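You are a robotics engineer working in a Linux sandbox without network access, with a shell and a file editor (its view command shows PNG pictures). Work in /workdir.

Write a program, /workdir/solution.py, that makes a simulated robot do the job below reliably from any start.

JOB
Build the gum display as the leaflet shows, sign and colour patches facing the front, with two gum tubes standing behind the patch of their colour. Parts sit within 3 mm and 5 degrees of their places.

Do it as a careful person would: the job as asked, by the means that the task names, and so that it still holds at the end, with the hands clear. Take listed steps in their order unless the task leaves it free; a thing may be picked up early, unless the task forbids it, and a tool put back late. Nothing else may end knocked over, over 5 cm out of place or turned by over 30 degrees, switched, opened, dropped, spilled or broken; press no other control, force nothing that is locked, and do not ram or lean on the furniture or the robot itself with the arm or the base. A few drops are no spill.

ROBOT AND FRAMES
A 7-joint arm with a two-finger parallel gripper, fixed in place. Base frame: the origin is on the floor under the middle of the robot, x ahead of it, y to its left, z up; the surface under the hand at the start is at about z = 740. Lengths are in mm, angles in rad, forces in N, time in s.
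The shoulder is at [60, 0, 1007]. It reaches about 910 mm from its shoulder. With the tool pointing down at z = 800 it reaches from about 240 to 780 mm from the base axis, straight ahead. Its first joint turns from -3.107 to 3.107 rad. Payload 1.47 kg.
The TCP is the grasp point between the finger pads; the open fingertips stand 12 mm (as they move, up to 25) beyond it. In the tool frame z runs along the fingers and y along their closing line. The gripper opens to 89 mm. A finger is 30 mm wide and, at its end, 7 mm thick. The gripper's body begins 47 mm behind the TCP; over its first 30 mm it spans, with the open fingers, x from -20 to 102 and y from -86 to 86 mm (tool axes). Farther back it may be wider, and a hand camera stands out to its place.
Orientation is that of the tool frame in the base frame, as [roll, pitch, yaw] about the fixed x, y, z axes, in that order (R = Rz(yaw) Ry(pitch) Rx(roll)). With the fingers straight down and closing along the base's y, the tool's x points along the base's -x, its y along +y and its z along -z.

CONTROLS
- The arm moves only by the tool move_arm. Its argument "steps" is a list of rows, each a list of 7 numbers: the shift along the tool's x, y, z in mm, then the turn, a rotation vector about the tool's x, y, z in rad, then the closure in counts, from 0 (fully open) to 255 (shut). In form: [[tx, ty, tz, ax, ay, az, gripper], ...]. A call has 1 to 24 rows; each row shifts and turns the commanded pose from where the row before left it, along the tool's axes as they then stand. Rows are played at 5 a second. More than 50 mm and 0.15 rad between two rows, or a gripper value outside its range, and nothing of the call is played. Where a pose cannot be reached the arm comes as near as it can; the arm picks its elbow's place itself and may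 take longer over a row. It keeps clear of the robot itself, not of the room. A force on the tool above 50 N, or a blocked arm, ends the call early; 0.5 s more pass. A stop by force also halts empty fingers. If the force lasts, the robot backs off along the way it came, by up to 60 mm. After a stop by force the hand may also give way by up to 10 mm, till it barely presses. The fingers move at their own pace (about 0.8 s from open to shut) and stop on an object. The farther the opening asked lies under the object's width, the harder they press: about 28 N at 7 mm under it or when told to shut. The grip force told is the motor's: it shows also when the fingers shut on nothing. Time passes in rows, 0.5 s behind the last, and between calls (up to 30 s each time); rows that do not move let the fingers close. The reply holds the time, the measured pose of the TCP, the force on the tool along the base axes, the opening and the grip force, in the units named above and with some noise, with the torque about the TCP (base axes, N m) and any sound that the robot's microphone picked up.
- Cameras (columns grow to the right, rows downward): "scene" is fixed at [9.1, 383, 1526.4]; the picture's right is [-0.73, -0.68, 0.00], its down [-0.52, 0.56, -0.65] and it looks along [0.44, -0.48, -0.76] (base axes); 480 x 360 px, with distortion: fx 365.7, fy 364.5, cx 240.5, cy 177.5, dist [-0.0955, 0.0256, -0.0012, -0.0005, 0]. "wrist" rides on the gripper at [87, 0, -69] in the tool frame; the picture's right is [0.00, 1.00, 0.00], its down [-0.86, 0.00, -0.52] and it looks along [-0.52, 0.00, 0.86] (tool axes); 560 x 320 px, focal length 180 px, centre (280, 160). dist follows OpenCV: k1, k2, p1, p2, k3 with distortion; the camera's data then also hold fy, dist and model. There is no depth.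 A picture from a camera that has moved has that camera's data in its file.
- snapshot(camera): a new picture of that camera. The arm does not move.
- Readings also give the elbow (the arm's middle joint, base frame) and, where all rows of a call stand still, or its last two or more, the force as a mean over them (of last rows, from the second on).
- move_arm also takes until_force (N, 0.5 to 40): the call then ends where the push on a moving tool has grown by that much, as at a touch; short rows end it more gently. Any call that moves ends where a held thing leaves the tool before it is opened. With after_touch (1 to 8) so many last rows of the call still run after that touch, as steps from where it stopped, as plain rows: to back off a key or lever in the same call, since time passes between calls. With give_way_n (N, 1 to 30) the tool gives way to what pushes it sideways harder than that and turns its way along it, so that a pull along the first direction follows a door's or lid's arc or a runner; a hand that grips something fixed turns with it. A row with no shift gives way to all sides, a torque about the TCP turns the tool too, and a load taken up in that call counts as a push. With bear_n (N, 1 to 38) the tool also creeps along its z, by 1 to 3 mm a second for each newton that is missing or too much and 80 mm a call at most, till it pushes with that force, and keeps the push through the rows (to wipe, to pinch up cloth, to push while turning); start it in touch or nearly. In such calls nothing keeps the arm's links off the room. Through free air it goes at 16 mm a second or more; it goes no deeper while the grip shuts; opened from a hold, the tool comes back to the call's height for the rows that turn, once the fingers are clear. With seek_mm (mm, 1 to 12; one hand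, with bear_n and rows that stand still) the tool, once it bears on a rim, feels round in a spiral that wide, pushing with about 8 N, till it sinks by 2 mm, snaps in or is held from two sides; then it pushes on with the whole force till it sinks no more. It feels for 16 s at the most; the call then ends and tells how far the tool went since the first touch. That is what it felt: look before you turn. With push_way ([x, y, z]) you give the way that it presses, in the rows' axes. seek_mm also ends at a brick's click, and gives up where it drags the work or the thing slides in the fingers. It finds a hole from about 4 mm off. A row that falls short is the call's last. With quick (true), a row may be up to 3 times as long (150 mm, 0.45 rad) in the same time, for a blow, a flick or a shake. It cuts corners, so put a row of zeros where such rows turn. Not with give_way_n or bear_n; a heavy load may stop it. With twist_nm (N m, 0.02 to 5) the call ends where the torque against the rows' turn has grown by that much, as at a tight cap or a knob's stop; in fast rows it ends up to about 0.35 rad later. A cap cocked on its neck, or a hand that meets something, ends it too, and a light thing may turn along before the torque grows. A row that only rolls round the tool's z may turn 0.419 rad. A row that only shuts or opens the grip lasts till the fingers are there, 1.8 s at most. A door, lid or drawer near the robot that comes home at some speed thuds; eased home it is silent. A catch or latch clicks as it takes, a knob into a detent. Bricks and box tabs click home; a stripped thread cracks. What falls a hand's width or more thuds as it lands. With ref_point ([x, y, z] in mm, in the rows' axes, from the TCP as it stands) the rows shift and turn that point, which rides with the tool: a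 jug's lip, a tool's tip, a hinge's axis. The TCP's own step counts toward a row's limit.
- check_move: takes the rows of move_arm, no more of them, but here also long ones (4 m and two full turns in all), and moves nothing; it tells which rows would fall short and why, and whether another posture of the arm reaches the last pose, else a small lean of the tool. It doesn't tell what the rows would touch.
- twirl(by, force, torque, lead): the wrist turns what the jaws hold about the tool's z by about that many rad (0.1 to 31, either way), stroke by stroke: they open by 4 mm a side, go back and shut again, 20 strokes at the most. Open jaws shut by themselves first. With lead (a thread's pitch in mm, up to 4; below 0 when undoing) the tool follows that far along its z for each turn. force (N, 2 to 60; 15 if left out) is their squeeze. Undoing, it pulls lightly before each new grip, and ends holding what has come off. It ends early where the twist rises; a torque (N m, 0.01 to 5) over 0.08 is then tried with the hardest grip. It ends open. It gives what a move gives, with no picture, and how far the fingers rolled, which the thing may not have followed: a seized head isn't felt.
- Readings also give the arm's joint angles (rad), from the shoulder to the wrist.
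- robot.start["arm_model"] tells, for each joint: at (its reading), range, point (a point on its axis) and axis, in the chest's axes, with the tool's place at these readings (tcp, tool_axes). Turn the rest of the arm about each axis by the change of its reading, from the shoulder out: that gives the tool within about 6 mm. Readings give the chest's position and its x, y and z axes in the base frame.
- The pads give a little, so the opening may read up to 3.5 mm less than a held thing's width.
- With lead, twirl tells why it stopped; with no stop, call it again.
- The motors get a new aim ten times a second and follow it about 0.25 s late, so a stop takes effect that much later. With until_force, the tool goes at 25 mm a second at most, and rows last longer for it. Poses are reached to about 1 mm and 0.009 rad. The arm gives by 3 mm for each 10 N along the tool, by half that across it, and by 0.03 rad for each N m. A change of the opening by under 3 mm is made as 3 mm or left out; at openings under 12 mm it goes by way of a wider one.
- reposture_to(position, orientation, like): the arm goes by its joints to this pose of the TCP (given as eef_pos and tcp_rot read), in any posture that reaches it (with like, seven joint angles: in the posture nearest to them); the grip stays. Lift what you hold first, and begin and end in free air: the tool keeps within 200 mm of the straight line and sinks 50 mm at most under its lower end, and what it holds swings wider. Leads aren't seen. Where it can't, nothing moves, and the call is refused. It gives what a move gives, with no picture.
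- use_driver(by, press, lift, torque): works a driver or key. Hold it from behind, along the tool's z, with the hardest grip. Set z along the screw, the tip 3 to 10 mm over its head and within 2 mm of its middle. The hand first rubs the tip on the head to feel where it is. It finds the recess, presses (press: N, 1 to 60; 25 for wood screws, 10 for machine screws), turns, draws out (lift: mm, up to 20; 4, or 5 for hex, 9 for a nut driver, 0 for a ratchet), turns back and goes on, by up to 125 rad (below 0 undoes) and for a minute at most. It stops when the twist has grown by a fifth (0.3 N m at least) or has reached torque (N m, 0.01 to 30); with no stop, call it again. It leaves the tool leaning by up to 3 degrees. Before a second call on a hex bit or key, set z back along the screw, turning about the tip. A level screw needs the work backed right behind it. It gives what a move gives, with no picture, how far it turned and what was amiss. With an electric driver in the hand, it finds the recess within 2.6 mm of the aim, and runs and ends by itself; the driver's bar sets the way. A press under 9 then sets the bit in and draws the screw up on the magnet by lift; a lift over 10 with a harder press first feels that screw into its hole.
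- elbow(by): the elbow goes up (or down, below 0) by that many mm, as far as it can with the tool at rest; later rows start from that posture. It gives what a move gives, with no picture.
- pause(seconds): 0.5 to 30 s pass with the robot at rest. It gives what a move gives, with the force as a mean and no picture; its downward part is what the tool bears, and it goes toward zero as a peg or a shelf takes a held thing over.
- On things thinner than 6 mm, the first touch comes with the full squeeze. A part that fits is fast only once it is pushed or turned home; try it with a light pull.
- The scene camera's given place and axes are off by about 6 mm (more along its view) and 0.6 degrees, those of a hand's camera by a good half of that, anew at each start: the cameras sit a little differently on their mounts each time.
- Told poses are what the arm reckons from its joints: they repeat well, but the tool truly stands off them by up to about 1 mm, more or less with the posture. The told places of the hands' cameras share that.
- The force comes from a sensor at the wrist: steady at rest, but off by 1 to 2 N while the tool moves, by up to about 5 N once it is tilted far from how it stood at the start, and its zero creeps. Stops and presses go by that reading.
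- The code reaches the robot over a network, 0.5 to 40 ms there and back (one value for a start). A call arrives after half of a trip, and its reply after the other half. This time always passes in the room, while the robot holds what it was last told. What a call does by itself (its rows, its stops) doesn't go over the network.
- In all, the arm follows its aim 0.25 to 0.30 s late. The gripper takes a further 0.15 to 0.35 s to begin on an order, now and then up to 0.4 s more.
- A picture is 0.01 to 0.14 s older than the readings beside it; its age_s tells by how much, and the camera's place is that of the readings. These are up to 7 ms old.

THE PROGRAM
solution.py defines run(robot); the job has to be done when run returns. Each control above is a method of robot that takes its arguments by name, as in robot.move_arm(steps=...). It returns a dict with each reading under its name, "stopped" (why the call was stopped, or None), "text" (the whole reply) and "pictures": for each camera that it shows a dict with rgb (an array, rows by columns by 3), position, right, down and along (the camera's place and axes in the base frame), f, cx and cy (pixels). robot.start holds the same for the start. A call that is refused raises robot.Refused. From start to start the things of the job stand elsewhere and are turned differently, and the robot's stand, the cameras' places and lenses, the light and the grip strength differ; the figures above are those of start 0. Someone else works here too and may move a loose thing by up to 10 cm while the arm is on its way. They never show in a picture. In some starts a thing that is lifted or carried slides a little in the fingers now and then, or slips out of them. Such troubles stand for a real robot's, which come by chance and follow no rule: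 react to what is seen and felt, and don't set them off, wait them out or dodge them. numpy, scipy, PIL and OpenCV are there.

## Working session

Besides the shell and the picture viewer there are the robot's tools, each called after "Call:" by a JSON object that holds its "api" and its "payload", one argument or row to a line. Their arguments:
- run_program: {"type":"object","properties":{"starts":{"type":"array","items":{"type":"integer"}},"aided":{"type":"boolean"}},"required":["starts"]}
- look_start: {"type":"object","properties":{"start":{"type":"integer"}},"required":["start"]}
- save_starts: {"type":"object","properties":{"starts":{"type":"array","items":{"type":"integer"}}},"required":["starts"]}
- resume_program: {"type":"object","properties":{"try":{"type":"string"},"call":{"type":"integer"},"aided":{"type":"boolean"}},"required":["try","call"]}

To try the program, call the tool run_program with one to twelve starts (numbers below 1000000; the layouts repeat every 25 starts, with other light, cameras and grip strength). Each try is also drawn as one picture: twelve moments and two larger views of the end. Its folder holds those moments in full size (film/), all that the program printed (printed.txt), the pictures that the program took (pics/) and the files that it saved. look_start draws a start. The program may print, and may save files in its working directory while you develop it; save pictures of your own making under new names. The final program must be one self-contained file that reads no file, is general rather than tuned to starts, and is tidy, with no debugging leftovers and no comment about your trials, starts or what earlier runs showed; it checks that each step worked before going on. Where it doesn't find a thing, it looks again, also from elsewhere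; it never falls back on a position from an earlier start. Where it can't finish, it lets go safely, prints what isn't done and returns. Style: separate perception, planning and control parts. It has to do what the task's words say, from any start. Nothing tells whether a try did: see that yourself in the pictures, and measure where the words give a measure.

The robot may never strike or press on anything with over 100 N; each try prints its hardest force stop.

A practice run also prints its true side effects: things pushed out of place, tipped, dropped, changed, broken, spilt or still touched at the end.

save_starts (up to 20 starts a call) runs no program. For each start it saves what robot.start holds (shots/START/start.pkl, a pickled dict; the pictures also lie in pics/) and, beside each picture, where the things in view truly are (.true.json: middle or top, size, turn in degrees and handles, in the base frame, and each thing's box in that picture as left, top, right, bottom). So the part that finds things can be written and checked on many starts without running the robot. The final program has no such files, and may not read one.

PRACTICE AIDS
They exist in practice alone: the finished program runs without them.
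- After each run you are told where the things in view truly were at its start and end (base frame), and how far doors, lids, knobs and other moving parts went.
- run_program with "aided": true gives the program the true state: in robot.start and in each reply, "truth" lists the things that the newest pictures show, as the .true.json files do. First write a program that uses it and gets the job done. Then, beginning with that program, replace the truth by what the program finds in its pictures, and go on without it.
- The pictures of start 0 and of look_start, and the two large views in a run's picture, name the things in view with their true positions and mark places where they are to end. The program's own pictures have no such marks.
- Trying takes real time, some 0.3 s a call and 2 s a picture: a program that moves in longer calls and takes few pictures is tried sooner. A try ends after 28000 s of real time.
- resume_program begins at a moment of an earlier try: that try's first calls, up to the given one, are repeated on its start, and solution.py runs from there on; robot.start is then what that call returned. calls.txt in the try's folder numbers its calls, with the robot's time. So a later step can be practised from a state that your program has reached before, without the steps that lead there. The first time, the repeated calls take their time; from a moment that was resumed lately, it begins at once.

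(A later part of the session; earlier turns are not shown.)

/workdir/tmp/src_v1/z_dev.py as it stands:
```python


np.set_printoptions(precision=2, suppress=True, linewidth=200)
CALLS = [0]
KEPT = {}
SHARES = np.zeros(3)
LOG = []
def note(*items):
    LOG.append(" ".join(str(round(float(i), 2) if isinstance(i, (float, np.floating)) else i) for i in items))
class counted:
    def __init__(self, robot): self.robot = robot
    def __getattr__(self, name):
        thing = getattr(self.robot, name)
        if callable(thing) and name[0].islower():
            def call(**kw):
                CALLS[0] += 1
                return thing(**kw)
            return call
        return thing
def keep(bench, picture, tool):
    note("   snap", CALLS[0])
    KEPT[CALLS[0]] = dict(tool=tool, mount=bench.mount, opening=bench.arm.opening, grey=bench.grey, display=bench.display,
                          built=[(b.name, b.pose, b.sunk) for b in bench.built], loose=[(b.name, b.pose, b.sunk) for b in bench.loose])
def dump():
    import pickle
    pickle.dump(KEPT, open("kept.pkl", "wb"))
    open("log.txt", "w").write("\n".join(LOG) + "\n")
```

```bash
cd /workdir && cat src/d_plan.py src/z_dev.py
```

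```text
# ======================================================================================
# Planning
# ======================================================================================

DOWN = np.diag([-1.0, 1.0, -1.0])
SHOULDER = np.array([60.0, 0.0, 1007.0])
WRIST_LENGTH, WRIST_OFFSET, WRIST_RADIUS = 247.0, 76.0, 70.0


def tool_turn(yaw, lean=0.0):
    """The tool pointing down with its camera looking towards the yaw; a lean lifts the camera."""
    return turn(Z * yaw) @ turn(Y * lean) @ DOWN


def tool_yaw(tool):
    return np.arctan2(-tool[0, 1], tool[1, 1])


def azimuth(frame):
    return np.arctan2(frame[1, 3], frame[0, 3])


def wrist_angle(tool):
    """Roughly where the last joint stands with the tool at this pose."""
    return wrapped(np.pi + azimuth(tool) - tool_yaw(tool))


def between(start, end, shares):
    """Poses on the straight way between two, with the turn that keeps the wrist off its stop."""
    spin = wrapped(azimuth(end) - azimuth(start)) + wrist_angle(start) - wrist_angle(end)
    rest = Rotation.from_matrix(start[:3, :3].T @ turn(-Z * spin) @ end[:3, :3]).as_rotvec()
    return [pose(start[:3, 3] + share * (end[:3, 3] - start[:3, 3]),
                 turn(Z * spin * share) @ start[:3, :3] @ turn(rest * share)) for share in shares]


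def way(start, end, stride, swing=0.14):
    """Even steps from one pose to another, none longer than the stride or the swing."""
    first = offset(start, between(start, end, [0.01])[0]) * 100
    count = int(max(np.linalg.norm(first[:3]) / stride, 1.1 * np.linalg.norm(first[3:]) / swing)) + 1
    shares = np.arange(1, count + 1) / count
    if count > 2 and stride > 15:
        shares = np.r_[0.25 / count, 0.9 / count, (np.arange(1, count - 1) + 0.8) / count, 1 - 0.3 / count, 1]
    return between(start, end, shares)


def way_out(tool):
    """The most upward direction that runs between the fingers."""
    return unit(Z - tool[2, 1] * tool[:3, 1])


def clear_of_bench(tool, opening, display):
    """Whether the hand keeps off the mat, and off the leaflet that leans back behind the display."""
    x, _, z = carry(inverse(display), hand(tool, opening).corners).T + [[0], [0], [BASE_HEIGHT]]
    return z.min() > 0 and z.max() > 170 and (x < 145 + 0.5 * z).all()


def route(start, end, load, bodies, floor):
    """Up, across and down, high enough for the load (bodies in the tool's frame) to pass over all."""
    corners = np.vstack([body.corners for body in load])
    hang = max(-(corners @ tool[2, :3]).min() for tool in between(start, end, np.linspace(0, 1, 7)))
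    span = end[:2, 3] - start[:2, 3]
    for body in bodies:
        points = carry(body.pose, body.shape.skin[::7]) - [*start[:2, 3], 0]
        share = np.clip(points[:, :2] @ span / (span @ span + 1), 0, 1)
        if (np.linalg.norm(points[:, :2] - share[:, None] * span, axis=1) < 130).any():
            floor = max(floor, body.corners[:, 2].max())
    rises = [floor + 35 + hang - tool[2, 3] for tool in (start, end)]
    return [shifted(tool, Z * rise) for tool, rise in zip((start, end), rises) if rise > 1] + [end]


@dataclass
class Step:
    """A part and its place in the display."""
    name: str
    place: tuple
    entry: float           # over the place, where the part first meets its neighbours
    play: tuple = (0, 0)   # how far along x and y it may come to stand from the place
    slot: bool = False     # whether it goes into a slot that is hardly longer than its foot

    @property
    def shape(self):
        return SHAPES[self.name]

    @property
    def goal(self):
        return pose(self.place)

    @property
    def mouth(self):
        return self.place + self.entry * Z

    @property
    def body(self):
        return Body(self.name, self.shape, self.goal, max(-self.place[2], 0) + 1)

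    def holds(self, part, display):
        """Whether the part stands in this place, or so nearly that it only needs to be set right."""
        miss = carry(inverse(display), part.position) - self.place
        return part.stands and (np.abs(miss) < np.r_[self.play, 3] + 2).all()

    @property
    def free(self):
        return np.array(self.play) > 0

    @property
    def shortfall(self):
        """Within this height over its place there is nothing that the part could be caught on."""
        return 20.0 if self.free.all() else 6.0


def building_steps():
    sides = (-1, 1)
    return [*(Step("side panel", (0, side * SLOT_Y, -SLOT_DEPTH), SLOT_DEPTH, slot=True) for side in sides),
            Step("step block", (WALL_PITCH / 2, 0, 0), 26),
            Step("tall wall", (WALL_PITCH, 0, 0), 81),
            Step("medium wall", (0, 0, 0), 66),
            Step("low wall", (-WALL_PITCH, 0, 0), 52),
            *(Step("lane divider", (0, lane * LANE_PITCH, DIVIDER_LEVEL), 74 - DIVIDER_LEVEL) for lane in (1, 0, -1)),
            *(Step("sign post", (POST_X, side * POST_Y, -SOCKET_DEPTH), SOCKET_DEPTH) for side in sides),
            Step("header sign", (POST_X, 0, POST_HEIGHT - SOCKET_DEPTH - FORK_DEPTH), FORK_DEPTH, (0, 8))]


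def stocking_steps(colours):
    """The back row, then the front row; colours are those of the patches from left to right."""
    return [Step(f"{colour} gum tube", (x, y, z), 80 - z, (3, 3))
            for x, z in ((WALL_PITCH / 2, STEP_HEIGHT), (-WALL_PITCH / 2, 0)) for colour, y in zip(colours, LANES)]


@dataclass
class Grip:
    """The ways to take a standing part from above, best first."""
    axis: int       # of the part, along which the fingers close
    spots: tuple    # along the top: on a lopsided part to its back, else towards the camera's side
    depths: tuple   # of the fingertips under the top
    leans: tuple = (0.0, 0.15, -0.15, 0.3, -0.3, 0.45)
    rolls: tuple = (0.0,)  # a roll tips the hand towards one finger
    spins: tuple = (0.0,)  # about a round part, to put the fingers in the corners between its neighbours
    berth: float = 4.0     # between each finger and the part on the way to it
    gap: float = 4.0       # the same when it is let go


GRIPS = {
    "panel": Grip(1, (5, 24), (32, 26, 20)),
    "block": Grip(0, (0, 15, -15), (22, 16, 11), berth=3.5),
    "wall": Grip(0, (0, 24, -24), (30, 24, 18)),
    "divider": Grip(1, (24, -24), (26, 20, 15)),
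    "post": Grip(1, (0,), (40, 30), gap=3),
    "sign": Grip(0, (45,), (34, 26, 20), berth=5, gap=5),
    "tube": Grip(1, (-5, 0, 5), (20, 16, 13, 11, 9, 7), (0.2, 0.35, 0.0), spins=(0.75, 0.6, 0.45, 0.0, -0.75), gap=2),
}
SLANTED = dict(leans=(0.0,), spins=(0.0,), rolls=(0.2, -0.2, 0.3, -0.3, 0.4, -0.4))  # for a tight spot
SHALLOW = dict(spots=(0,), depths=(7, 5), leans=(0.0,), spins=(np.pi / 4, -np.pi / 4, 0.0), berth=2.0)  # for between neighbours
TOUCHING = dict(depths=(0,), berth=0.0)  # for pressing on the top
STAGES = [(-25, 0, 0)] + [(x, y, -BASE_HEIGHT) for x in (-125, -160, -195) for y in (0, -70, -140, -210)]
STAGE_FRONT = -250.0  # things are put down for a while on the base, or on the mat between it and this line


@dataclass(eq=False)
class Grasp:
    part: Body
    hold: np.ndarray  # the tool's pose in the part's frame
    width: float
    depth: float
    berth: float = 5.0
    gap: float = 5.0

    @property
    def tool(self):
        return self.part.pose @ self.hold

    @property
    def above(self):
        """The tool's pose on its way to the grasp, with the fingertips well over the part."""
        direction = way_out(self.tool)
        return shifted(self.tool, direction * max(55, (self.part.corners[:, 2].max() + 45 - self.tool[2, 3]) / direction[2]))

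    @property
    def opening(self):
        return self.width + 2 * self.berth

    @property
    def release(self):
        return self.width + 2 * self.gap


def top_grasps(part, grip):
    """The grip's ways to take the part, each with a cost."""
    width = part.shape.size[grip.axis]
    for picks in product(*map(enumerate, (grip.spots, grip.depths, grip.leans, grip.rolls, grip.spins, (0, np.pi)))):
        ranks, (along, depth, lean, roll, spin, side) = zip(*picks)
        yaw = spin + side + np.pi / 2 * (1 + grip.axis)
        spot = along * (X if part.shape.period > np.pi else tool_turn(yaw)[:, 0])
        spot[2] = part.shape.top(spot[None])[0] - depth
        hold = pose(spot, tool_turn(yaw, lean) @ turn(X * roll)) @ pose(-Z * fingertip(width))
        yield np.dot(ranks, (1.5, 1.2, 1, 0.5, 0.3, 0.1)), Grasp(part, hold, width, depth, grip.berth, grip.gap)


def spun(grasp):
    """The grasp itself or, on a round part, the same grasp from all sides, each with a cost."""
    part = grasp.part
    if part.shape.period:
        return [(0, grasp)]
    easiest = azimuth(part.pose) + np.pi - tool_yaw(grasp.tool)
    return [(0.3 * abs(spin), replace(grasp, part=part.at(part.pose @ upright((0, 0, 0), easiest + spin))))
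            for spin in np.linspace(-2, 2, 9)]


def hand_room(tool, opening, bodies):
    """The room round the hand on its way down to the pose; none if the wrist can't turn so."""
    if abs(wrist_angle(tool)) > 2.5:
        return 0.0
    return clearance(hand(tool, opening), bodies, np.outer((0, 12, 30, 55, 85), way_out(tool)))


def crowding(room):
    return max(4.5 - room, 0) ** 2 / 5


def cheapest_first(options):
    return sorted(options, key=lambda option: option[0])


def nearby(bodies, point, distance=260):
    return [body for body in bodies if np.linalg.norm(body.position[:2] - point[:2]) < distance]


def in_sight(tool, mount, bodies):
    """Whether the hand camera sees the place between the fingers."""
    eye, middle = (tool @ mount)[:3, 3], tool[None, :3, 3]
    return not any(body.shape.hull.blocks(carry(inverse(body.pose), eye), carry(inverse(body.pose), middle), 2)[0]
                   for body in bodies)


def roomy_moves(part, grip, goal, others, mount):
    """Pairs of a grasp and the goal that leave the hand room where the part stands and at its goal, best first."""
    here, there = nearby(others, part.position), nearby(others, goal[:3, 3])
    fitting, options = [], []
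    for cost, grasp in top_grasps(part, grip):
        tool = goal @ grasp.hold
        room = hand_room(tool, grasp.release, there)
        if room > 1 and in_sight(tool, mount, there) and clearance(hand(grasp.tool, grasp.opening), [part]) > 1.5:
            fitting.append((cost + crowding(room), grasp))
            grasp.rooms = room  #DEV
    for cost, plain in cheapest_first(fitting)[:None if part.shape.period else 25]:
        for spin_cost, grasp in spun(plain):
            if (room := hand_room(grasp.tool, grasp.opening, here)) > 1:
                options.append((cost + spin_cost + crowding(room), grasp))
                grasp.rooms = np.array([np.ravel(plain.rooms)[0], room])  #DEV
    return [(grasp, goal) for _, grasp in cheapest_first(options)]


def grasps_in_place(part, grip, others):
    """The grasps that leave the hand room on a part that is to stay where it is, best first."""
    options = [(cost + crowding(room), grasp) for cost, grasp in top_grasps(part, grip)
               if (room := hand_room(grasp.tool, grasp.opening, others)) > 0.3]
    return [grasp for _, grasp in cheapest_first(options)]


def side_grasp(part, spot, axes, floor):
    """The deepest grasp through the spot that keeps the fingers above the floor, with its area of contact."""
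    hull = part.shape.hull
    entry = hull.span(spot[None], axes[:, 2])[0][0]
    tip = pose(spot + axes[:, 2] * min(8, entry + 30), axes)
    for settled in (False, True):
        enter, leave = hull.span(carry(tip, PAD), axes[:, 1])
        met = leave - enter > 2
        if met.sum() < 15 or leave[met].max() - enter[met].min() > FULL_OPENING - 8:
            return None, 0
        near, far = enter[met].min(), leave[met].max()
        hold = tip @ pose((0, (near + far) / 2, -fingertip(far - near)))
        grasp = Grasp(part, hold, far - near, 30, berth=min(5, (FULL_OPENING - far + near) / 2))
        if settled:
            return grasp, met.sum()
        lowest = min(hand(grasp.tool, grasp.opening).corners[:, 2].min() - 0.8,
                     hand(grasp.tool, grasp.width).corners[:, 2].min() + 0.5)
        tip = tip @ pose(Z * max(floor - lowest, 0) / grasp.tool[2, 2])


def side_grasps(part, floor):
    """Ways to take a part that lies anyhow, across either of its short sides, each with a cost.

    A plate that lies a little tilted is also pinched with the fingers level."""
    shape, up = part.shape, part.pose[2, :3]
    first, second, length = np.eye(3)[np.argsort(shape.size)]
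    frames = [(first, second, length), (second, first, length)]
    if shape.size.min() <= THICKNESS and 0.01 < abs(up @ second) < 0.35:
        level = turn(unit(np.cross(second, up)) * -np.arcsin(up @ second))
        frames.append((level @ second, level @ first, level @ length))
    for (closing, third, lengthwise), share, angle, side in product(frames, np.linspace(-1, 1, 5),
                                                                    np.arange(24) * np.pi / 12, (-1, 1)):
        inward = np.cos(angle) * third + np.sin(angle) * lengthwise
        if up @ inward < -0.55 and (shape.period or closing[1]):
            along = share * (shape.size @ length / 2 - 20)
            axes = np.c_[np.cross(side * closing, inward), side * closing, inward]
            grasp, area = side_grasp(part, shape.middle + along * length, axes, floor)
            if grasp:
                yield (40 + 2 * abs(along)) / area, grasp


def wrist_joint(tool):
    """About where the arm's sixth joint is: behind the tool, and beside it towards the forearm."""
    along = tool[:3, 2]
    swing = turn(unit(np.cross(-Z, along)) * np.arccos(np.clip(-along[2], -1, 1)))
    return tool[:3, 3] - WRIST_LENGTH * along - WRIST_OFFSET * swing @ turn(Z * azimuth(tool)) @ X


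def strain(tool):
    """A cost for how far the tool is from pointing down, and the wrist from a handy distance to the shoulder."""
    distance = np.linalg.norm(wrist_joint(tool) - SHOULDER)
    return np.arccos(np.clip(-tool[2, 2], -1, 1)) ** 2 + (max(220 - distance, distance - 590, 0) / 40) ** 2


def arm_room(tool, opening, bodies, display):
    """The room round a hand that may be slanted far, and round the wrist behind it."""
    joint = wrist_joint(tool)
    if not clear_of_bench(tool, opening, display) or joint[2] < display[2, 3] + WRIST_RADIUS:
        return 0.0
    gaps = [body.shape.box.distance(carry(inverse(body.pose), [joint]))[0] - WRIST_RADIUS for body in bodies]
    corners = hand(tool, opening).corners
    gaps += [body.shape.hull.distance(carry(inverse(body.pose), corners)).min() for body in bodies]
    return min(gaps + [hand_room(tool, opening, nearby(bodies, tool[:3, 3], 400))])


def resting_poses(part, racks, things, display):
    """Free poses for the part outside the display, each with a cost.

    Upright is best. Next comes a half-way stop on another side, a thin part on its end in a slot; last, as it lies."""
    slots = [rack.pose @ spin for rack in racks if rack.kind == part.kind for spin in (pose(), HALF_TURN)]
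    stages = [display @ upright(stage, yaw) for stage in STAGES for yaw in np.arange(8) * np.pi / 4]
    pivot = np.eye(3)[GRIPS[part.kind].axis]
    quarters = [part.shape.turned(pivot * side * np.pi / 2) for side in (-1, 1)]
    options = [(0, slot, pose()) for slot in slots] + [(0.5, stage, pose()) for stage in stages]
    options += [(50, home, quarter) for home in (slots if part.shape.size.min() <= THICKNESS else stages)
                for quarter in quarters if abs(quarter[2, :3] @ part.pose[2, :3]) < 0.7 and not part.stands]
    lying = pose((0, 0, 0), turn(levelling(part.pose)) @ part.pose[:3, :3]) @ pose(-part.shape.middle)
    options += [(100, stage, lying) for stage in stages if not part.stands]
    for cost, home, attitude in options:
        body = part.at(home @ attitude)
        body = part.at(shifted(body.pose, Z * (home[2, 3] - body.corners[:, 2].min())))
        others = things if any(home is slot for slot in slots) else things + racks
        distance = np.linalg.norm(body.centre - part.centre)
        if (carry(inverse(display), body.corners)[:, 0].min() > STAGE_FRONT and (distance > 20 or not part.stands)
                and clearance(body, others, [6 * Z]) > 3):
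            yield cost + distance / 300, body.pose


def homeward_moves(part, goals, others, display):
    """Pairs of a grasp and one of the goals for a part that has fallen or stands in a tight spot, best first."""
    lowest, levels = part.corners[:, 2].min(), display[2, 3] - BASE_HEIGHT + LEVELS
    grasps, options = list(side_grasps(part, levels[levels < lowest + 3].max(initial=lowest))), []
    if part.stands:
        grasps += top_grasps(part, replace(GRIPS[part.kind], **SLANTED))
        grasps = [(cost + spin_cost, grasp) for cost, plain in grasps for spin_cost, grasp in spun(plain)]
    for cost, grasp in grasps:
        room = arm_room(grasp.tool, grasp.opening, others, display)
        if room > 0.3 and clearance(hand(grasp.tool, grasp.opening), [part]) > 2:
            cost += strain(grasp.tool) + 0.3 * crowding(room)
            options += [(cost + goal_cost + strain(goal @ grasp.hold), grasp, goal)
                        for goal_cost, goal in goals if (goal @ grasp.hold)[2, 2] < 0.05]
    for _, grasp, goal in cheapest_first(options):
        if arm_room(goal @ grasp.hold, grasp.opening, others, display) > 4:
            yield grasp, goal


def feet(held, tool):
    """The lowest corners of a held part's box with the tool at that pose, in the tool's frame."""
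    corners = carry(held.pose, held.shape.box.corners)
    return corners[np.argsort(corners @ tool[2, :3])[:4]]


def foot_line(held, tool):
    """The middle of a held part's foot with the tool at that pose, and its longer side, away from the camera."""
    corners = carry(tool, feet(held, tool))
    side = sorted(corners - corners[0], key=np.linalg.norm)[2]
    return corners.mean(axis=0), -side if side @ tool[:3, 0] > 0 else side


np.set_printoptions(precision=2, suppress=True, linewidth=200)
CALLS = [0]
KEPT = {}
SHARES = np.zeros(3)
LOG = []
TRUTH = [None]
def note(*items):
    LOG.append(" ".join(str(round(float(i), 2) if isinstance(i, (float, np.floating)) else i) for i in items))
class counted:
    def __init__(self, robot): self.robot = robot
    def __getattr__(self, name):
        thing = getattr(self.robot, name)
        if callable(thing) and name[0].islower():
            def call(**kw):
                CALLS[0] += 1
                reply = thing(**kw)
                if name == "snapshot": TRUTH[0] = reply.get("truth")
                return reply
            return call
        return thing
def log_reading(arm):
    r = arm.reading
    if any(w in r["text"].lower() for w in ("heard", "thud", "sound", "click")): note("SOUND", CALLS[0], r["text"][-300:].replace("\n", " | "))
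    if not r["stopped"] and "short" in r["text"]: note("   TEXT", CALLS[0], r["text"][:500].replace("\n", " | "))
    if r["stopped"]:
        why = r["stopped"].replace("the force on the tool changed by as much as was asked", "touch").split("; the commanded")[0]
        note("   stopped:", CALLS[0], why[:160], arm.tool[:3, 3], r["force"], arm.opening)
def keep(bench):
    note("   snap", CALLS[0])
    KEPT[CALLS[0]] = dict(tool=bench.arm.tool, mount=bench.mount, opening=bench.arm.opening, grey=bench.grey, display=bench.display, truth=TRUTH[0],
                          built=[(b.name, b.pose, b.sunk) for b in bench.built], loose=[(b.name, b.pose, b.sunk) for b in bench.loose],
                          racks=[(b.name, b.pose) for b in bench.racks], stray=bench.stray and (bench.stray.name, bench.stray.pose), held=bench.held and (bench.held.name, bench.held.pose))
def dump():
    import pickle
    pickle.dump(KEPT, open("kept.pkl", "wb"))
    open("log.txt", "w").write("\n".join(LOG) + "\n")
class Done(Exception): pass
def dev_tests(job):
    arm, bench = job.arm, job.bench
    steps = building_steps() + stocking_steps(FLAVOURS)
    for name, point, roll, yaw in TESTS:
        step = next(s for s in steps if s.name == name)
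        first = [True]
        def insert(step):
            if first[0]:
                first[0] = False
                frame = bench.display @ upright(np.array(point) - BASE_HEIGHT * Z, yaw) @ pose((0, 0, 0), turn(np.array(roll)))
                bench.travel(job.seat(frame))
                arm.open_to(FULL_OPENING); arm.rest(4)
                raise Dropped("TEST DROP")
            job.set_down(job.grasp.part.pose)
            bench.find_stray()
            raise Done()
        job.insert = insert
        try:
            job.take_step(step)
        except Done:
            print("RECOVERED", name, CALLS[0])
        except Trouble as trouble:
            print("FAILED", name, trouble, CALLS[0]); job.stand_down(); bench.stray = None
        dump()
class Done(Exception): pass
RESUME = None
def dev_resume(job):
    import pickle
    run, call, count = RESUME
    K = pickle.load(open("/workdir/runs/%s/kept.pkl" % run, "rb")); k = K[min(n for n in K if n > call)]
    bench = job.bench; CALLS[0] = call
    bench.mount, bench.grey, bench.display = k["mount"], k["grey"], k["display"]
    bench.built = [Body(n, SHAPES[n], p, s) for n, p, s in k["built"]]
    bench.loose = [Body(n, SHAPES[n], p, s) for n, p, s in k["loose"]]
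    names = {"panel": "side panel", "divider": "lane divider", "post": "sign post", "sign": "header sign", "wall": "low wall"}
    bench.racks = [rack_under(Body(names[n.split()[-1]], SHAPES[names[n.split()[-1]]], p)) for n, p in k["racks"]]
    job.colours = list(FLAVOURS)
    for step in (building_steps() + stocking_steps(FLAVOURS))[len(bench.built):][:count]:
        job.take_step(step)
```

```bash
cd /workdir && cat src/a_model.py
```

```text
"""Builds the gum display of the leaflet and stocks it with gum tubes.

The file has five parts: geometry and the shapes of the kit, perception, planning, control,
and the job itself. Lengths are in mm, angles in rad; a pose is a 4 x 4 matrix.
"""
from contextlib import suppress
from dataclasses import dataclass, replace
from functools import cached_property, lru_cache
from itertools import islice, product

import cv2
import numpy as np
from scipy.ndimage import gaussian_filter, gaussian_filter1d, map_coordinates
from scipy.optimize import least_squares, linear_sum_assignment
from scipy.spatial import ConvexHull, cKDTree
from scipy.spatial.transform import Rotation

cv2.setNumThreads(1)


class Trouble(Exception):
    """The job cannot go on."""


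class Setback(Trouble):
    """A step did not work out, but can be begun again."""


class Dropped(Setback):
    """The fingers have lost what they held."""


# ======================================================================================
# Geometry
# ======================================================================================

X, Y, Z = np.eye(3)
HALF_TURN = np.diag([-1.0, -1.0, 1.0, 1.0])


def turn(vector):
    return Rotation.from_rotvec(np.asarray(vector, float)).as_matrix()


def pose(position=(0, 0, 0), rotation=None):
    matrix = np.eye(4)
    matrix[:3, 3] = position
    if rotation is not None:
        matrix[:3, :3] = rotation
    return matrix


def upright(position, yaw):
    return pose(position, turn(Z * yaw))


def inverse(frame):
    return pose(-frame[:3, :3].T @ frame[:3, 3], frame[:3, :3].T)


def carry(frame, points):
    return np.asarray(points, float) @ frame[:3, :3].T + frame[:3, 3]


def shifted(frame, shift):
    return pose(frame[:3, 3] + shift, frame[:3, :3])


def nudged(frame, twist):
    """The frame after a shift and a turn along its own axes."""
    return frame @ pose(twist[:3], turn(twist[3:]))


def offset(frame, other):
    """The twist that takes frame to other, along the axes of frame."""
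    step = inverse(frame) @ other
    return np.r_[step[:3, 3], Rotation.from_matrix(step[:3, :3]).as_rotvec()]


def separation(frame, other):
    """How far apart two poses are, with 0.01 rad counted as 1 mm."""
    return np.linalg.norm(offset(frame, other) * np.repeat([1, 100], 3))


def heading(frame):
    return np.arctan2(frame[1, 0], frame[0, 0])


def levelling(frame):
    """The least turn, as a vector, that makes one of the frame's axes vertical."""
    axis = frame[:3, np.abs(frame[2, :3]).argmax()]
    axis = axis * np.sign(axis[2])
    return unit(np.cross(axis, Z)) * np.arccos(min(axis[2], 1))


def wrapped(angle):
    return (angle + np.pi) % (2 * np.pi) - np.pi


def unit(vectors):
    return vectors / np.maximum(np.linalg.norm(vectors, axis=-1, keepdims=True), 1e-9)


def circle(radius, count, centre=(0, 0)):
    angles = 2 * np.pi * np.arange(count) / count
    return np.c_[np.cos(angles), np.sin(angles)] * radius + centre


def rectangle(x0, x1, y0, y1):
    return np.array([(x0, y0), (x1, y0), (x1, y1), (x0, y1)], float)


def extruded(outline, axis, level):
    """A flat outline as points in space, at the given level along the axis."""
    return np.insert(np.asarray(outline, float), axis, level, axis=1)


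def prism(outline, axis, low, high):
    return np.vstack([extruded(outline, axis, low), extruded(outline, axis, high)])


class Solid:
    """A convex body, held as its corners and its bounding planes."""

    def __init__(self, corners):
        self.corners = np.asarray(corners, float)
        planes = np.unique(np.round(ConvexHull(self.corners).equations, 5), axis=0)
        self.normals, self.levels = planes[:, :3], -planes[:, 3]

    def distance(self, points):
        """A lower bound of each point's distance from the solid; negative inside it."""
        return (points @ self.normals.T - self.levels).max(axis=1)

    def span(self, points, direction):
        """How far along the direction the line through each point enters and leaves the solid."""
        rate = self.normals @ direction
        rate = np.where(np.abs(rate) < 1e-6, 1e-6, rate)
        crossing = (self.levels - points @ self.normals.T) / rate
        return crossing[:, rate < 0].max(axis=1), crossing[:, rate > 0].min(axis=1)

    def blocks(self, eye, points, grow):
        """Which sight lines from the eye to the points cross the solid, grown by a margin."""
        gap = self.levels + grow - self.normals @ eye
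        rate = (points - eye) @ self.normals.T
        crossing = gap / np.where(np.abs(rate) < 1e-9, 1e-9, rate)
        enter = np.where(rate < 0, crossing, 0).max(axis=1)
        leave = np.where(rate >= 0, crossing, 1).min(axis=1)
        return np.maximum(enter, 0) < np.minimum(leave, 1)


class Shape:
    """A rigid thing: convex solids that fill it, and the edges that a camera may see."""

    SPACING = 1.25

    def __init__(self, colour=None, period=2 * np.pi):
        self.colour = colour
        self.period = period  # the turn about z after which its outline is the same; 0 if round
        self.solids = []
        self.edges = []

    def add_edge(self, start, end, face, other_face, kind="sharp"):
        """kind: 'sharp' has corners at its ends, 'arc' has none, 'round' shows only in profile."""
        self.edges.append((start, end, face, other_face, kind))

    def add_prism_edges(self, outline, axis, low, high, curved=False):
        """The edges of an anticlockwise outline that is drawn out along an axis."""
        along = np.eye(3)[axis]
        sides = np.roll(outline, -1, axis=0) - outline
        normals = extruded(unit(np.c_[sides[:, 1], -sides[:, 0]]), axis, 0)
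        lower, upper = extruded(outline, axis, low), extruded(outline, axis, high)
        for i, normal in enumerate(normals):
            j = (i + 1) % len(outline)
            blunt = normal @ normals[j] > 0.35 and max(abs(normal[2]), abs(normals[j][2])) > 0.9
            self.add_edge(lower[i], lower[j], -along, normal, "arc" if curved else "sharp")
            self.add_edge(upper[i], upper[j], along, normal, "arc" if curved else "sharp")
            self.add_edge(lower[j], upper[j], normal, normals[j], "round" if curved or blunt else "sharp")

    def add_opening(self, outline, height, curved=False):
        """The rim of a hole in a top face."""
        rim = extruded(outline, 2, height)
        for start, end in zip(rim, np.roll(rim, -1, axis=0)):
            self.add_edge(start, end, Z, Z, "arc" if curved else "sharp")

    @cached_property
    def hull(self):
        return Solid(np.vstack([solid.corners for solid in self.solids]))

    @cached_property
    def bounds(self):
        return self.hull.corners.min(axis=0), self.hull.corners.max(axis=0)

    @property
    def middle(self):
        return np.mean(self.bounds, axis=0)

    @property
    def size(self):
        return self.bounds[1] - self.bounds[0]

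    def turned(self, vector):
        """The pose that turns the shape about its middle."""
        return pose(self.middle, turn(vector)) @ pose(-self.middle)

    @cached_property
    def box(self):
        low, high = self.bounds
        return Solid(prism(rectangle(low[0], high[0], low[1], high[1]), 2, low[2], high[2]))

    @cached_property
    def samples(self):
        """Points along all edges, as a table of arrays."""
        rows = []
        for number, (start, end, face, other_face, kind) in enumerate(self.edges):
            length = np.linalg.norm(end - start)
            count = int(length / 2 / self.SPACING)
            if kind == "arc":
                number = -1 - round(start[2])
            for rank in range(-count, count + 1):
                along = rank * self.SPACING
                rows.append(((start + end) / 2 + along * (end - start) / length,
                             (end - start) / length, face, other_face, number, rank,
                             99.0 if kind == "arc" else length / 2 - abs(along), kind == "round"))
        names = "point tangent face other_face edge rank margin round".split()
        return {name: np.array(column) for name, column in zip(names, zip(*rows))}

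    @cached_property
    def crown(self):
        """Points round the top faces, the angles of their normals, and a point on top, mid-way."""
        table = self.samples
        faces = np.stack([table["face"], table["other_face"]])
        rows = np.flatnonzero((faces[..., 2].max(axis=0) > 0.9) & (np.abs(table["tangent"][:, 2]) < 0.4))
        rows = rows[table["point"][rows, 2] > self.top(table["point"][rows]) - 1]
        rows = rows[np.linspace(0, len(rows) - 1, min(len(rows), 80)).astype(int)]
        normals = np.arctan2(table["tangent"][rows, 0], -table["tangent"][rows, 1])
        spot = np.array([[4.5, 0, 0]] if self.bounds[1][0] > 5 else [[0, 9, 0]], float)
        return table["point"][rows], normals, spot[0] + Z * self.top(spot)

    def top(self, points):
        """The height of the hull's top over each of the points."""
        up = self.hull.normals[:, 2] > 0.5
        normals, levels = self.hull.normals[up], self.hull.levels[up]
        return ((levels - points[:, :2] @ normals[:, :2].T) / normals[:, 2]).min(axis=1)

    @cached_property
    def skin(self):
        """Points on the edges and across the faces of the solids, for clearance tests."""
        clouds = []
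        for solid in self.solids:
            pairs = np.array(np.triu_indices(len(solid.corners), 1)).T
            for start, end in solid.corners[pairs]:
                clouds.append(np.linspace(start, end, int(np.linalg.norm(end - start) / 3) + 2))
        cloud = np.vstack(clouds)
        depth = np.min([solid.distance(cloud) for solid in self.solids], axis=0)
        cloud = cloud[depth > -0.5]
        return cloud[np.unique(np.round(cloud / 2.5), axis=0, return_index=True)[1]]


@dataclass(eq=False)
class Body:
    """A shape at a pose. The lowest `sunk` mm of it are hidden in a rack."""
    name: str
    shape: Shape
    pose: np.ndarray
    sunk: float = -1.0

    @property
    def position(self):
        return self.pose[:3, 3]

    @property
    def kind(self):
        return self.name.split()[-1]

    @property
    def centre(self):
        return carry(self.pose, self.shape.middle)

    @property
    def corners(self):
        return carry(self.pose, self.shape.hull.corners)

    @property
    def stands(self):
        return bool(self.pose[2, 2] > 0.9992)

    def at(self, new_pose):
        return replace(self, pose=new_pose)


def moved(bodies, frame, new_frame):
    change = new_frame @ inverse(frame)
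    return [body.at(change @ body.pose) for body in bodies]


def clearance(mover, bodies, shifts=((0, 0, 0),), reach=15):
    """The least gap, up to the reach, between a body and the others, when it is moved by each of the shifts."""
    back = inverse(mover.pose)
    cloud = np.vstack([carry(back @ body.pose, body.shape.skin) for body in bodies] + [np.full((1, 3), 999.0)])
    cloud = np.vstack([cloud - back[:3, :3] @ shift for shift in shifts])
    low, high = mover.shape.bounds
    cloud = cloud[((cloud > low - reach) & (cloud < high + reach)).all(axis=1)]
    return min(solid.distance(cloud).min(initial=reach) for solid in mover.shape.solids)


# ======================================================================================
# The kit, as the leaflet shows it
#
# The display's frame lies on top of the base, midway between its two slots: x points to
# the back, y to the left, z up. A part's frame lies in the middle of its underside and is
# parallel to the display's frame once the part is in place.
# ======================================================================================

THICKNESS = 5.0
NOTCH = 5.6
CHAMFER = 1.5
BASE_HEIGHT = 22.0
BASE_FRONT, BASE_BACK, BASE_HALF_WIDTH = -72.0, 93.0, 113.7
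SLOT_Y, SLOT_DEPTH = 95.0, 14.0
WALL_PITCH, LANE_PITCH = 48.0, 47.5
STEP_HEIGHT, DIVIDER_LEVEL = 28.0, 30.0
POST_X, POST_Y, POST_HEIGHT, SOCKET_DEPTH, FORK_DEPTH = 76.0, 75.0, 135.0, 14.0, 30.0
TUBE_RADIUS, TUBE_HEIGHT = 17.5, 76.0
RACK_FLOOR, RACK_DEPTH = 4.0, 12.0
LEVELS = np.array([0, RACK_FLOOR, RACK_FLOOR + RACK_DEPTH, BASE_HEIGHT, BASE_HEIGHT + STEP_HEIGHT])  # over the mat
LANES = LANE_PITCH * np.array([1.5, 0.5, -0.5, -1.5])
PATCH_HEIGHT = 23.0
FLAVOURS = ("teal", "orange", "purple", "white")


def notched_line(half_length, first, last, notches, width):
    """The upper or lower border of a plate; notches are pairs of place and inner level."""
    def level(place):
        return np.interp(place, (-half_length, half_length), (first, last))

    line = [(-half_length, first)]
    for place, inner in notches:
        left, right = place - width / 2, place + width / 2
        bevel = CHAMFER * np.sign(inner - level(place))
        line += [(left - CHAMFER, level(left - CHAMFER)), (left, level(left) + bevel), (left, inner),
                 (right, inner), (right, level(right) + bevel), (right + CHAMFER, level(right + CHAMFER))]
    return np.array(line + [(half_length, last)], float)


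def plate(colour, axis, length, heights, above=(), below=(), thickness=THICKNESS, notch=NOTCH):
    """An upright plate whose faces look along the axis, with notches from above and below."""
    top = notched_line(length / 2, *heights, above, notch)
    bottom = notched_line(length / 2, 0, 0, below, notch)
    shape = Shape(colour, np.pi if heights[0] == heights[1] else 2 * np.pi)
    shape.add_prism_edges(np.vstack([bottom, top[::-1]]), axis, -thickness / 2, thickness / 2)
    cuts = np.unique(np.r_[top[:, 0], bottom[:, 0]])
    for left, right in zip(cuts, cuts[1:]):
        strip = [(place, np.interp(place + inward, *line.T)) for line in (top, bottom)
                 for place, inward in ((left, 1e-4), (right, -1e-4))]
        shape.solids.append(Solid(prism(strip, axis, -thickness / 2, thickness / 2)))
    return shape


def wall(height):
    return plate("yellow", 0, 216, (height, height),
                 above=[(lane * LANE_PITCH, (height + 30) / 2) for lane in (-1, 0, 1)],
                 below=[(side * SLOT_Y, height / 2) for side in (-1, 1)])


def base_plate():
    shape = Shape("white")
    outline = rectangle(BASE_FRONT, BASE_BACK, -BASE_HALF_WIDTH, BASE_HALF_WIDTH)
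    shape.solids.append(Solid(prism(outline, 2, -BASE_HEIGHT, 0)))
    shape.add_opening(outline, 0)
    for side in (-1, 1):
        slot, socket = side * SLOT_Y, side * POST_Y
        shape.add_opening(rectangle(-62.3, 62.3, slot - NOTCH / 2, slot + NOTCH / 2), 0)
        shape.add_opening(rectangle(POST_X - 6.3, POST_X + 6.3, socket - 8.3, socket + 8.3), 0)
    return shape


def step_block():
    shape = Shape("black", np.pi)
    outline = rectangle(-19, 19, -88, 88)
    shape.solids.append(Solid(prism(outline, 2, 0, STEP_HEIGHT)))
    shape.add_prism_edges(outline, 2, 0, STEP_HEIGHT)
    for side in (-1, 1):
        shape.add_opening(circle(4.3, 12, (0, side * LANE_PITCH)), STEP_HEIGHT, curved=True)
    return shape


def gum_tube(colour):
    shape = Shape(colour, 0)
    shape.solids.append(Solid(prism(circle(TUBE_RADIUS - 0.2, 12), 2, 0, TUBE_HEIGHT)))
    shape.add_prism_edges(circle(TUBE_RADIUS, 40), 2, 0, TUBE_HEIGHT, curved=True)
    return shape


BASE = base_plate()
BASE_TURNED = BASE.turned(np.pi * Z)  # the other pose in which the base has the same outline
SHAPES = {
    "side panel": plate("red", 1, 124, (60, 98), above=[(-WALL_PITCH, 35), (0, 44), (WALL_PITCH, 49)]),
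    "step block": step_block(),
    "tall wall": wall(74),
    "medium wall": wall(64),
    "low wall": wall(46),
    "lane divider": plate("blue", 1, 120, (24, 48), below=[(-WALL_PITCH, 8), (0, 17), (WALL_PITCH, 22)]),
    "sign post": plate("red", 1, 12, (POST_HEIGHT, POST_HEIGHT), above=[(0, POST_HEIGHT - FORK_DEPTH)],
                       thickness=16, notch=3.6),
    "header sign": plate("white", 0, 210, (72, 72), thickness=3),
    **{f"{colour} gum tube": gum_tube(colour) for colour in FLAVOURS},
}


def footing(name):
    """How high a waiting part stands over the mat, and how much of it its rack hides."""
    if name.endswith(("tube", "block")):
        return 0.0, 1.0
    return RACK_FLOOR, 18.0 if name == "sign post" else RACK_DEPTH + 1


def rack_under(part):
    """The piece of rack round the foot of a waiting part."""
    (left, near, _), (right, far, _) = part.shape.bounds
    shape = Shape()
    shape.solids.append(Solid(prism(rectangle(left - 17, right + 17, near - 17, far + 17), 2, -RACK_FLOOR, RACK_DEPTH)))
    return Body(f"rack of a {part.kind}", shape, part.pose)


# ======================================================================================
# The hand, in the tool's frame
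# ======================================================================================

FULL_OPENING = 88.8
LINK = 55.0
PAD = np.array([(x, 0, -z) for x in range(-15, 16) for z in range(36)])  # from the middle of the fingertips


def link_angle(opening):
    return np.arcsin((opening / 2 - 8.95) / LINK)


def fingertip(opening):
    """How far the fingertips stand beyond the TCP: they swing on parallel links."""
    return LINK * np.cos(link_angle(opening)) - 30.0


@lru_cache(maxsize=None)
def hand_shape(opening, wedged):
    """The hand as it shows or, for keeping clear of things, with each stepped finger filled out to a wedge."""
    shape = Shape()
    tip, inner, swing = fingertip(opening), opening / 2, link_angle(opening)
    pivot = np.array([35.0, -91.0])
    joint = pivot + LINK * np.array([np.sin(swing), np.cos(swing)])
    elbow = pivot + 49.8 * np.array([np.sin(swing + 0.383), np.cos(swing + 0.383)])
    pieces = [(rectangle(inner, inner + 7, tip - 8, tip), 15),
              (rectangle(inner, inner + 11.5, tip - 40, tip - 8), 16),
              ([(inner, tip - 40), (inner + 19, tip - 40), (inner + 33, tip - 56),
                (inner + 33, tip - 68), (inner, tip - 68)], 17),
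              ([(inner, tip - 68), (inner + 22, tip - 68), (30, -76), (10, -76)], 18),
              (np.vstack([circle(7.5, 6, corner) for corner in (pivot, elbow, joint)]), 8)]
    pieces = [prism(outline, 0, -half_width, half_width) for outline, half_width in pieces]
    if wedged:
        pieces[:3] = [np.vstack(pieces[:3])]
    shape.solids += [Solid(corners * (1, side, 1)) for corners in pieces for side in (-1, 1)]
    housing = np.vstack([extruded(rectangle(-26, 26, -51, 51), 2, -66), extruded(circle(44, 8), 2, -150)])
    wrist = prism(circle(48, 8), 2, -260, -150)
    electronics = prism(rectangle(-58, -30, -19, 19), 2, -130, -77)
    camera = prism([(30, -130), (110, -90), (103, -60), (75, -66), (30, -110)], 1, -20, 20)
    shape.solids += [Solid(corners) for corners in (housing, wrist, electronics, camera)]
    return shape


def hand(tool, opening, wedged=True):
    return Body("hand", hand_shape(int(round(opening)), wedged), tool)
```

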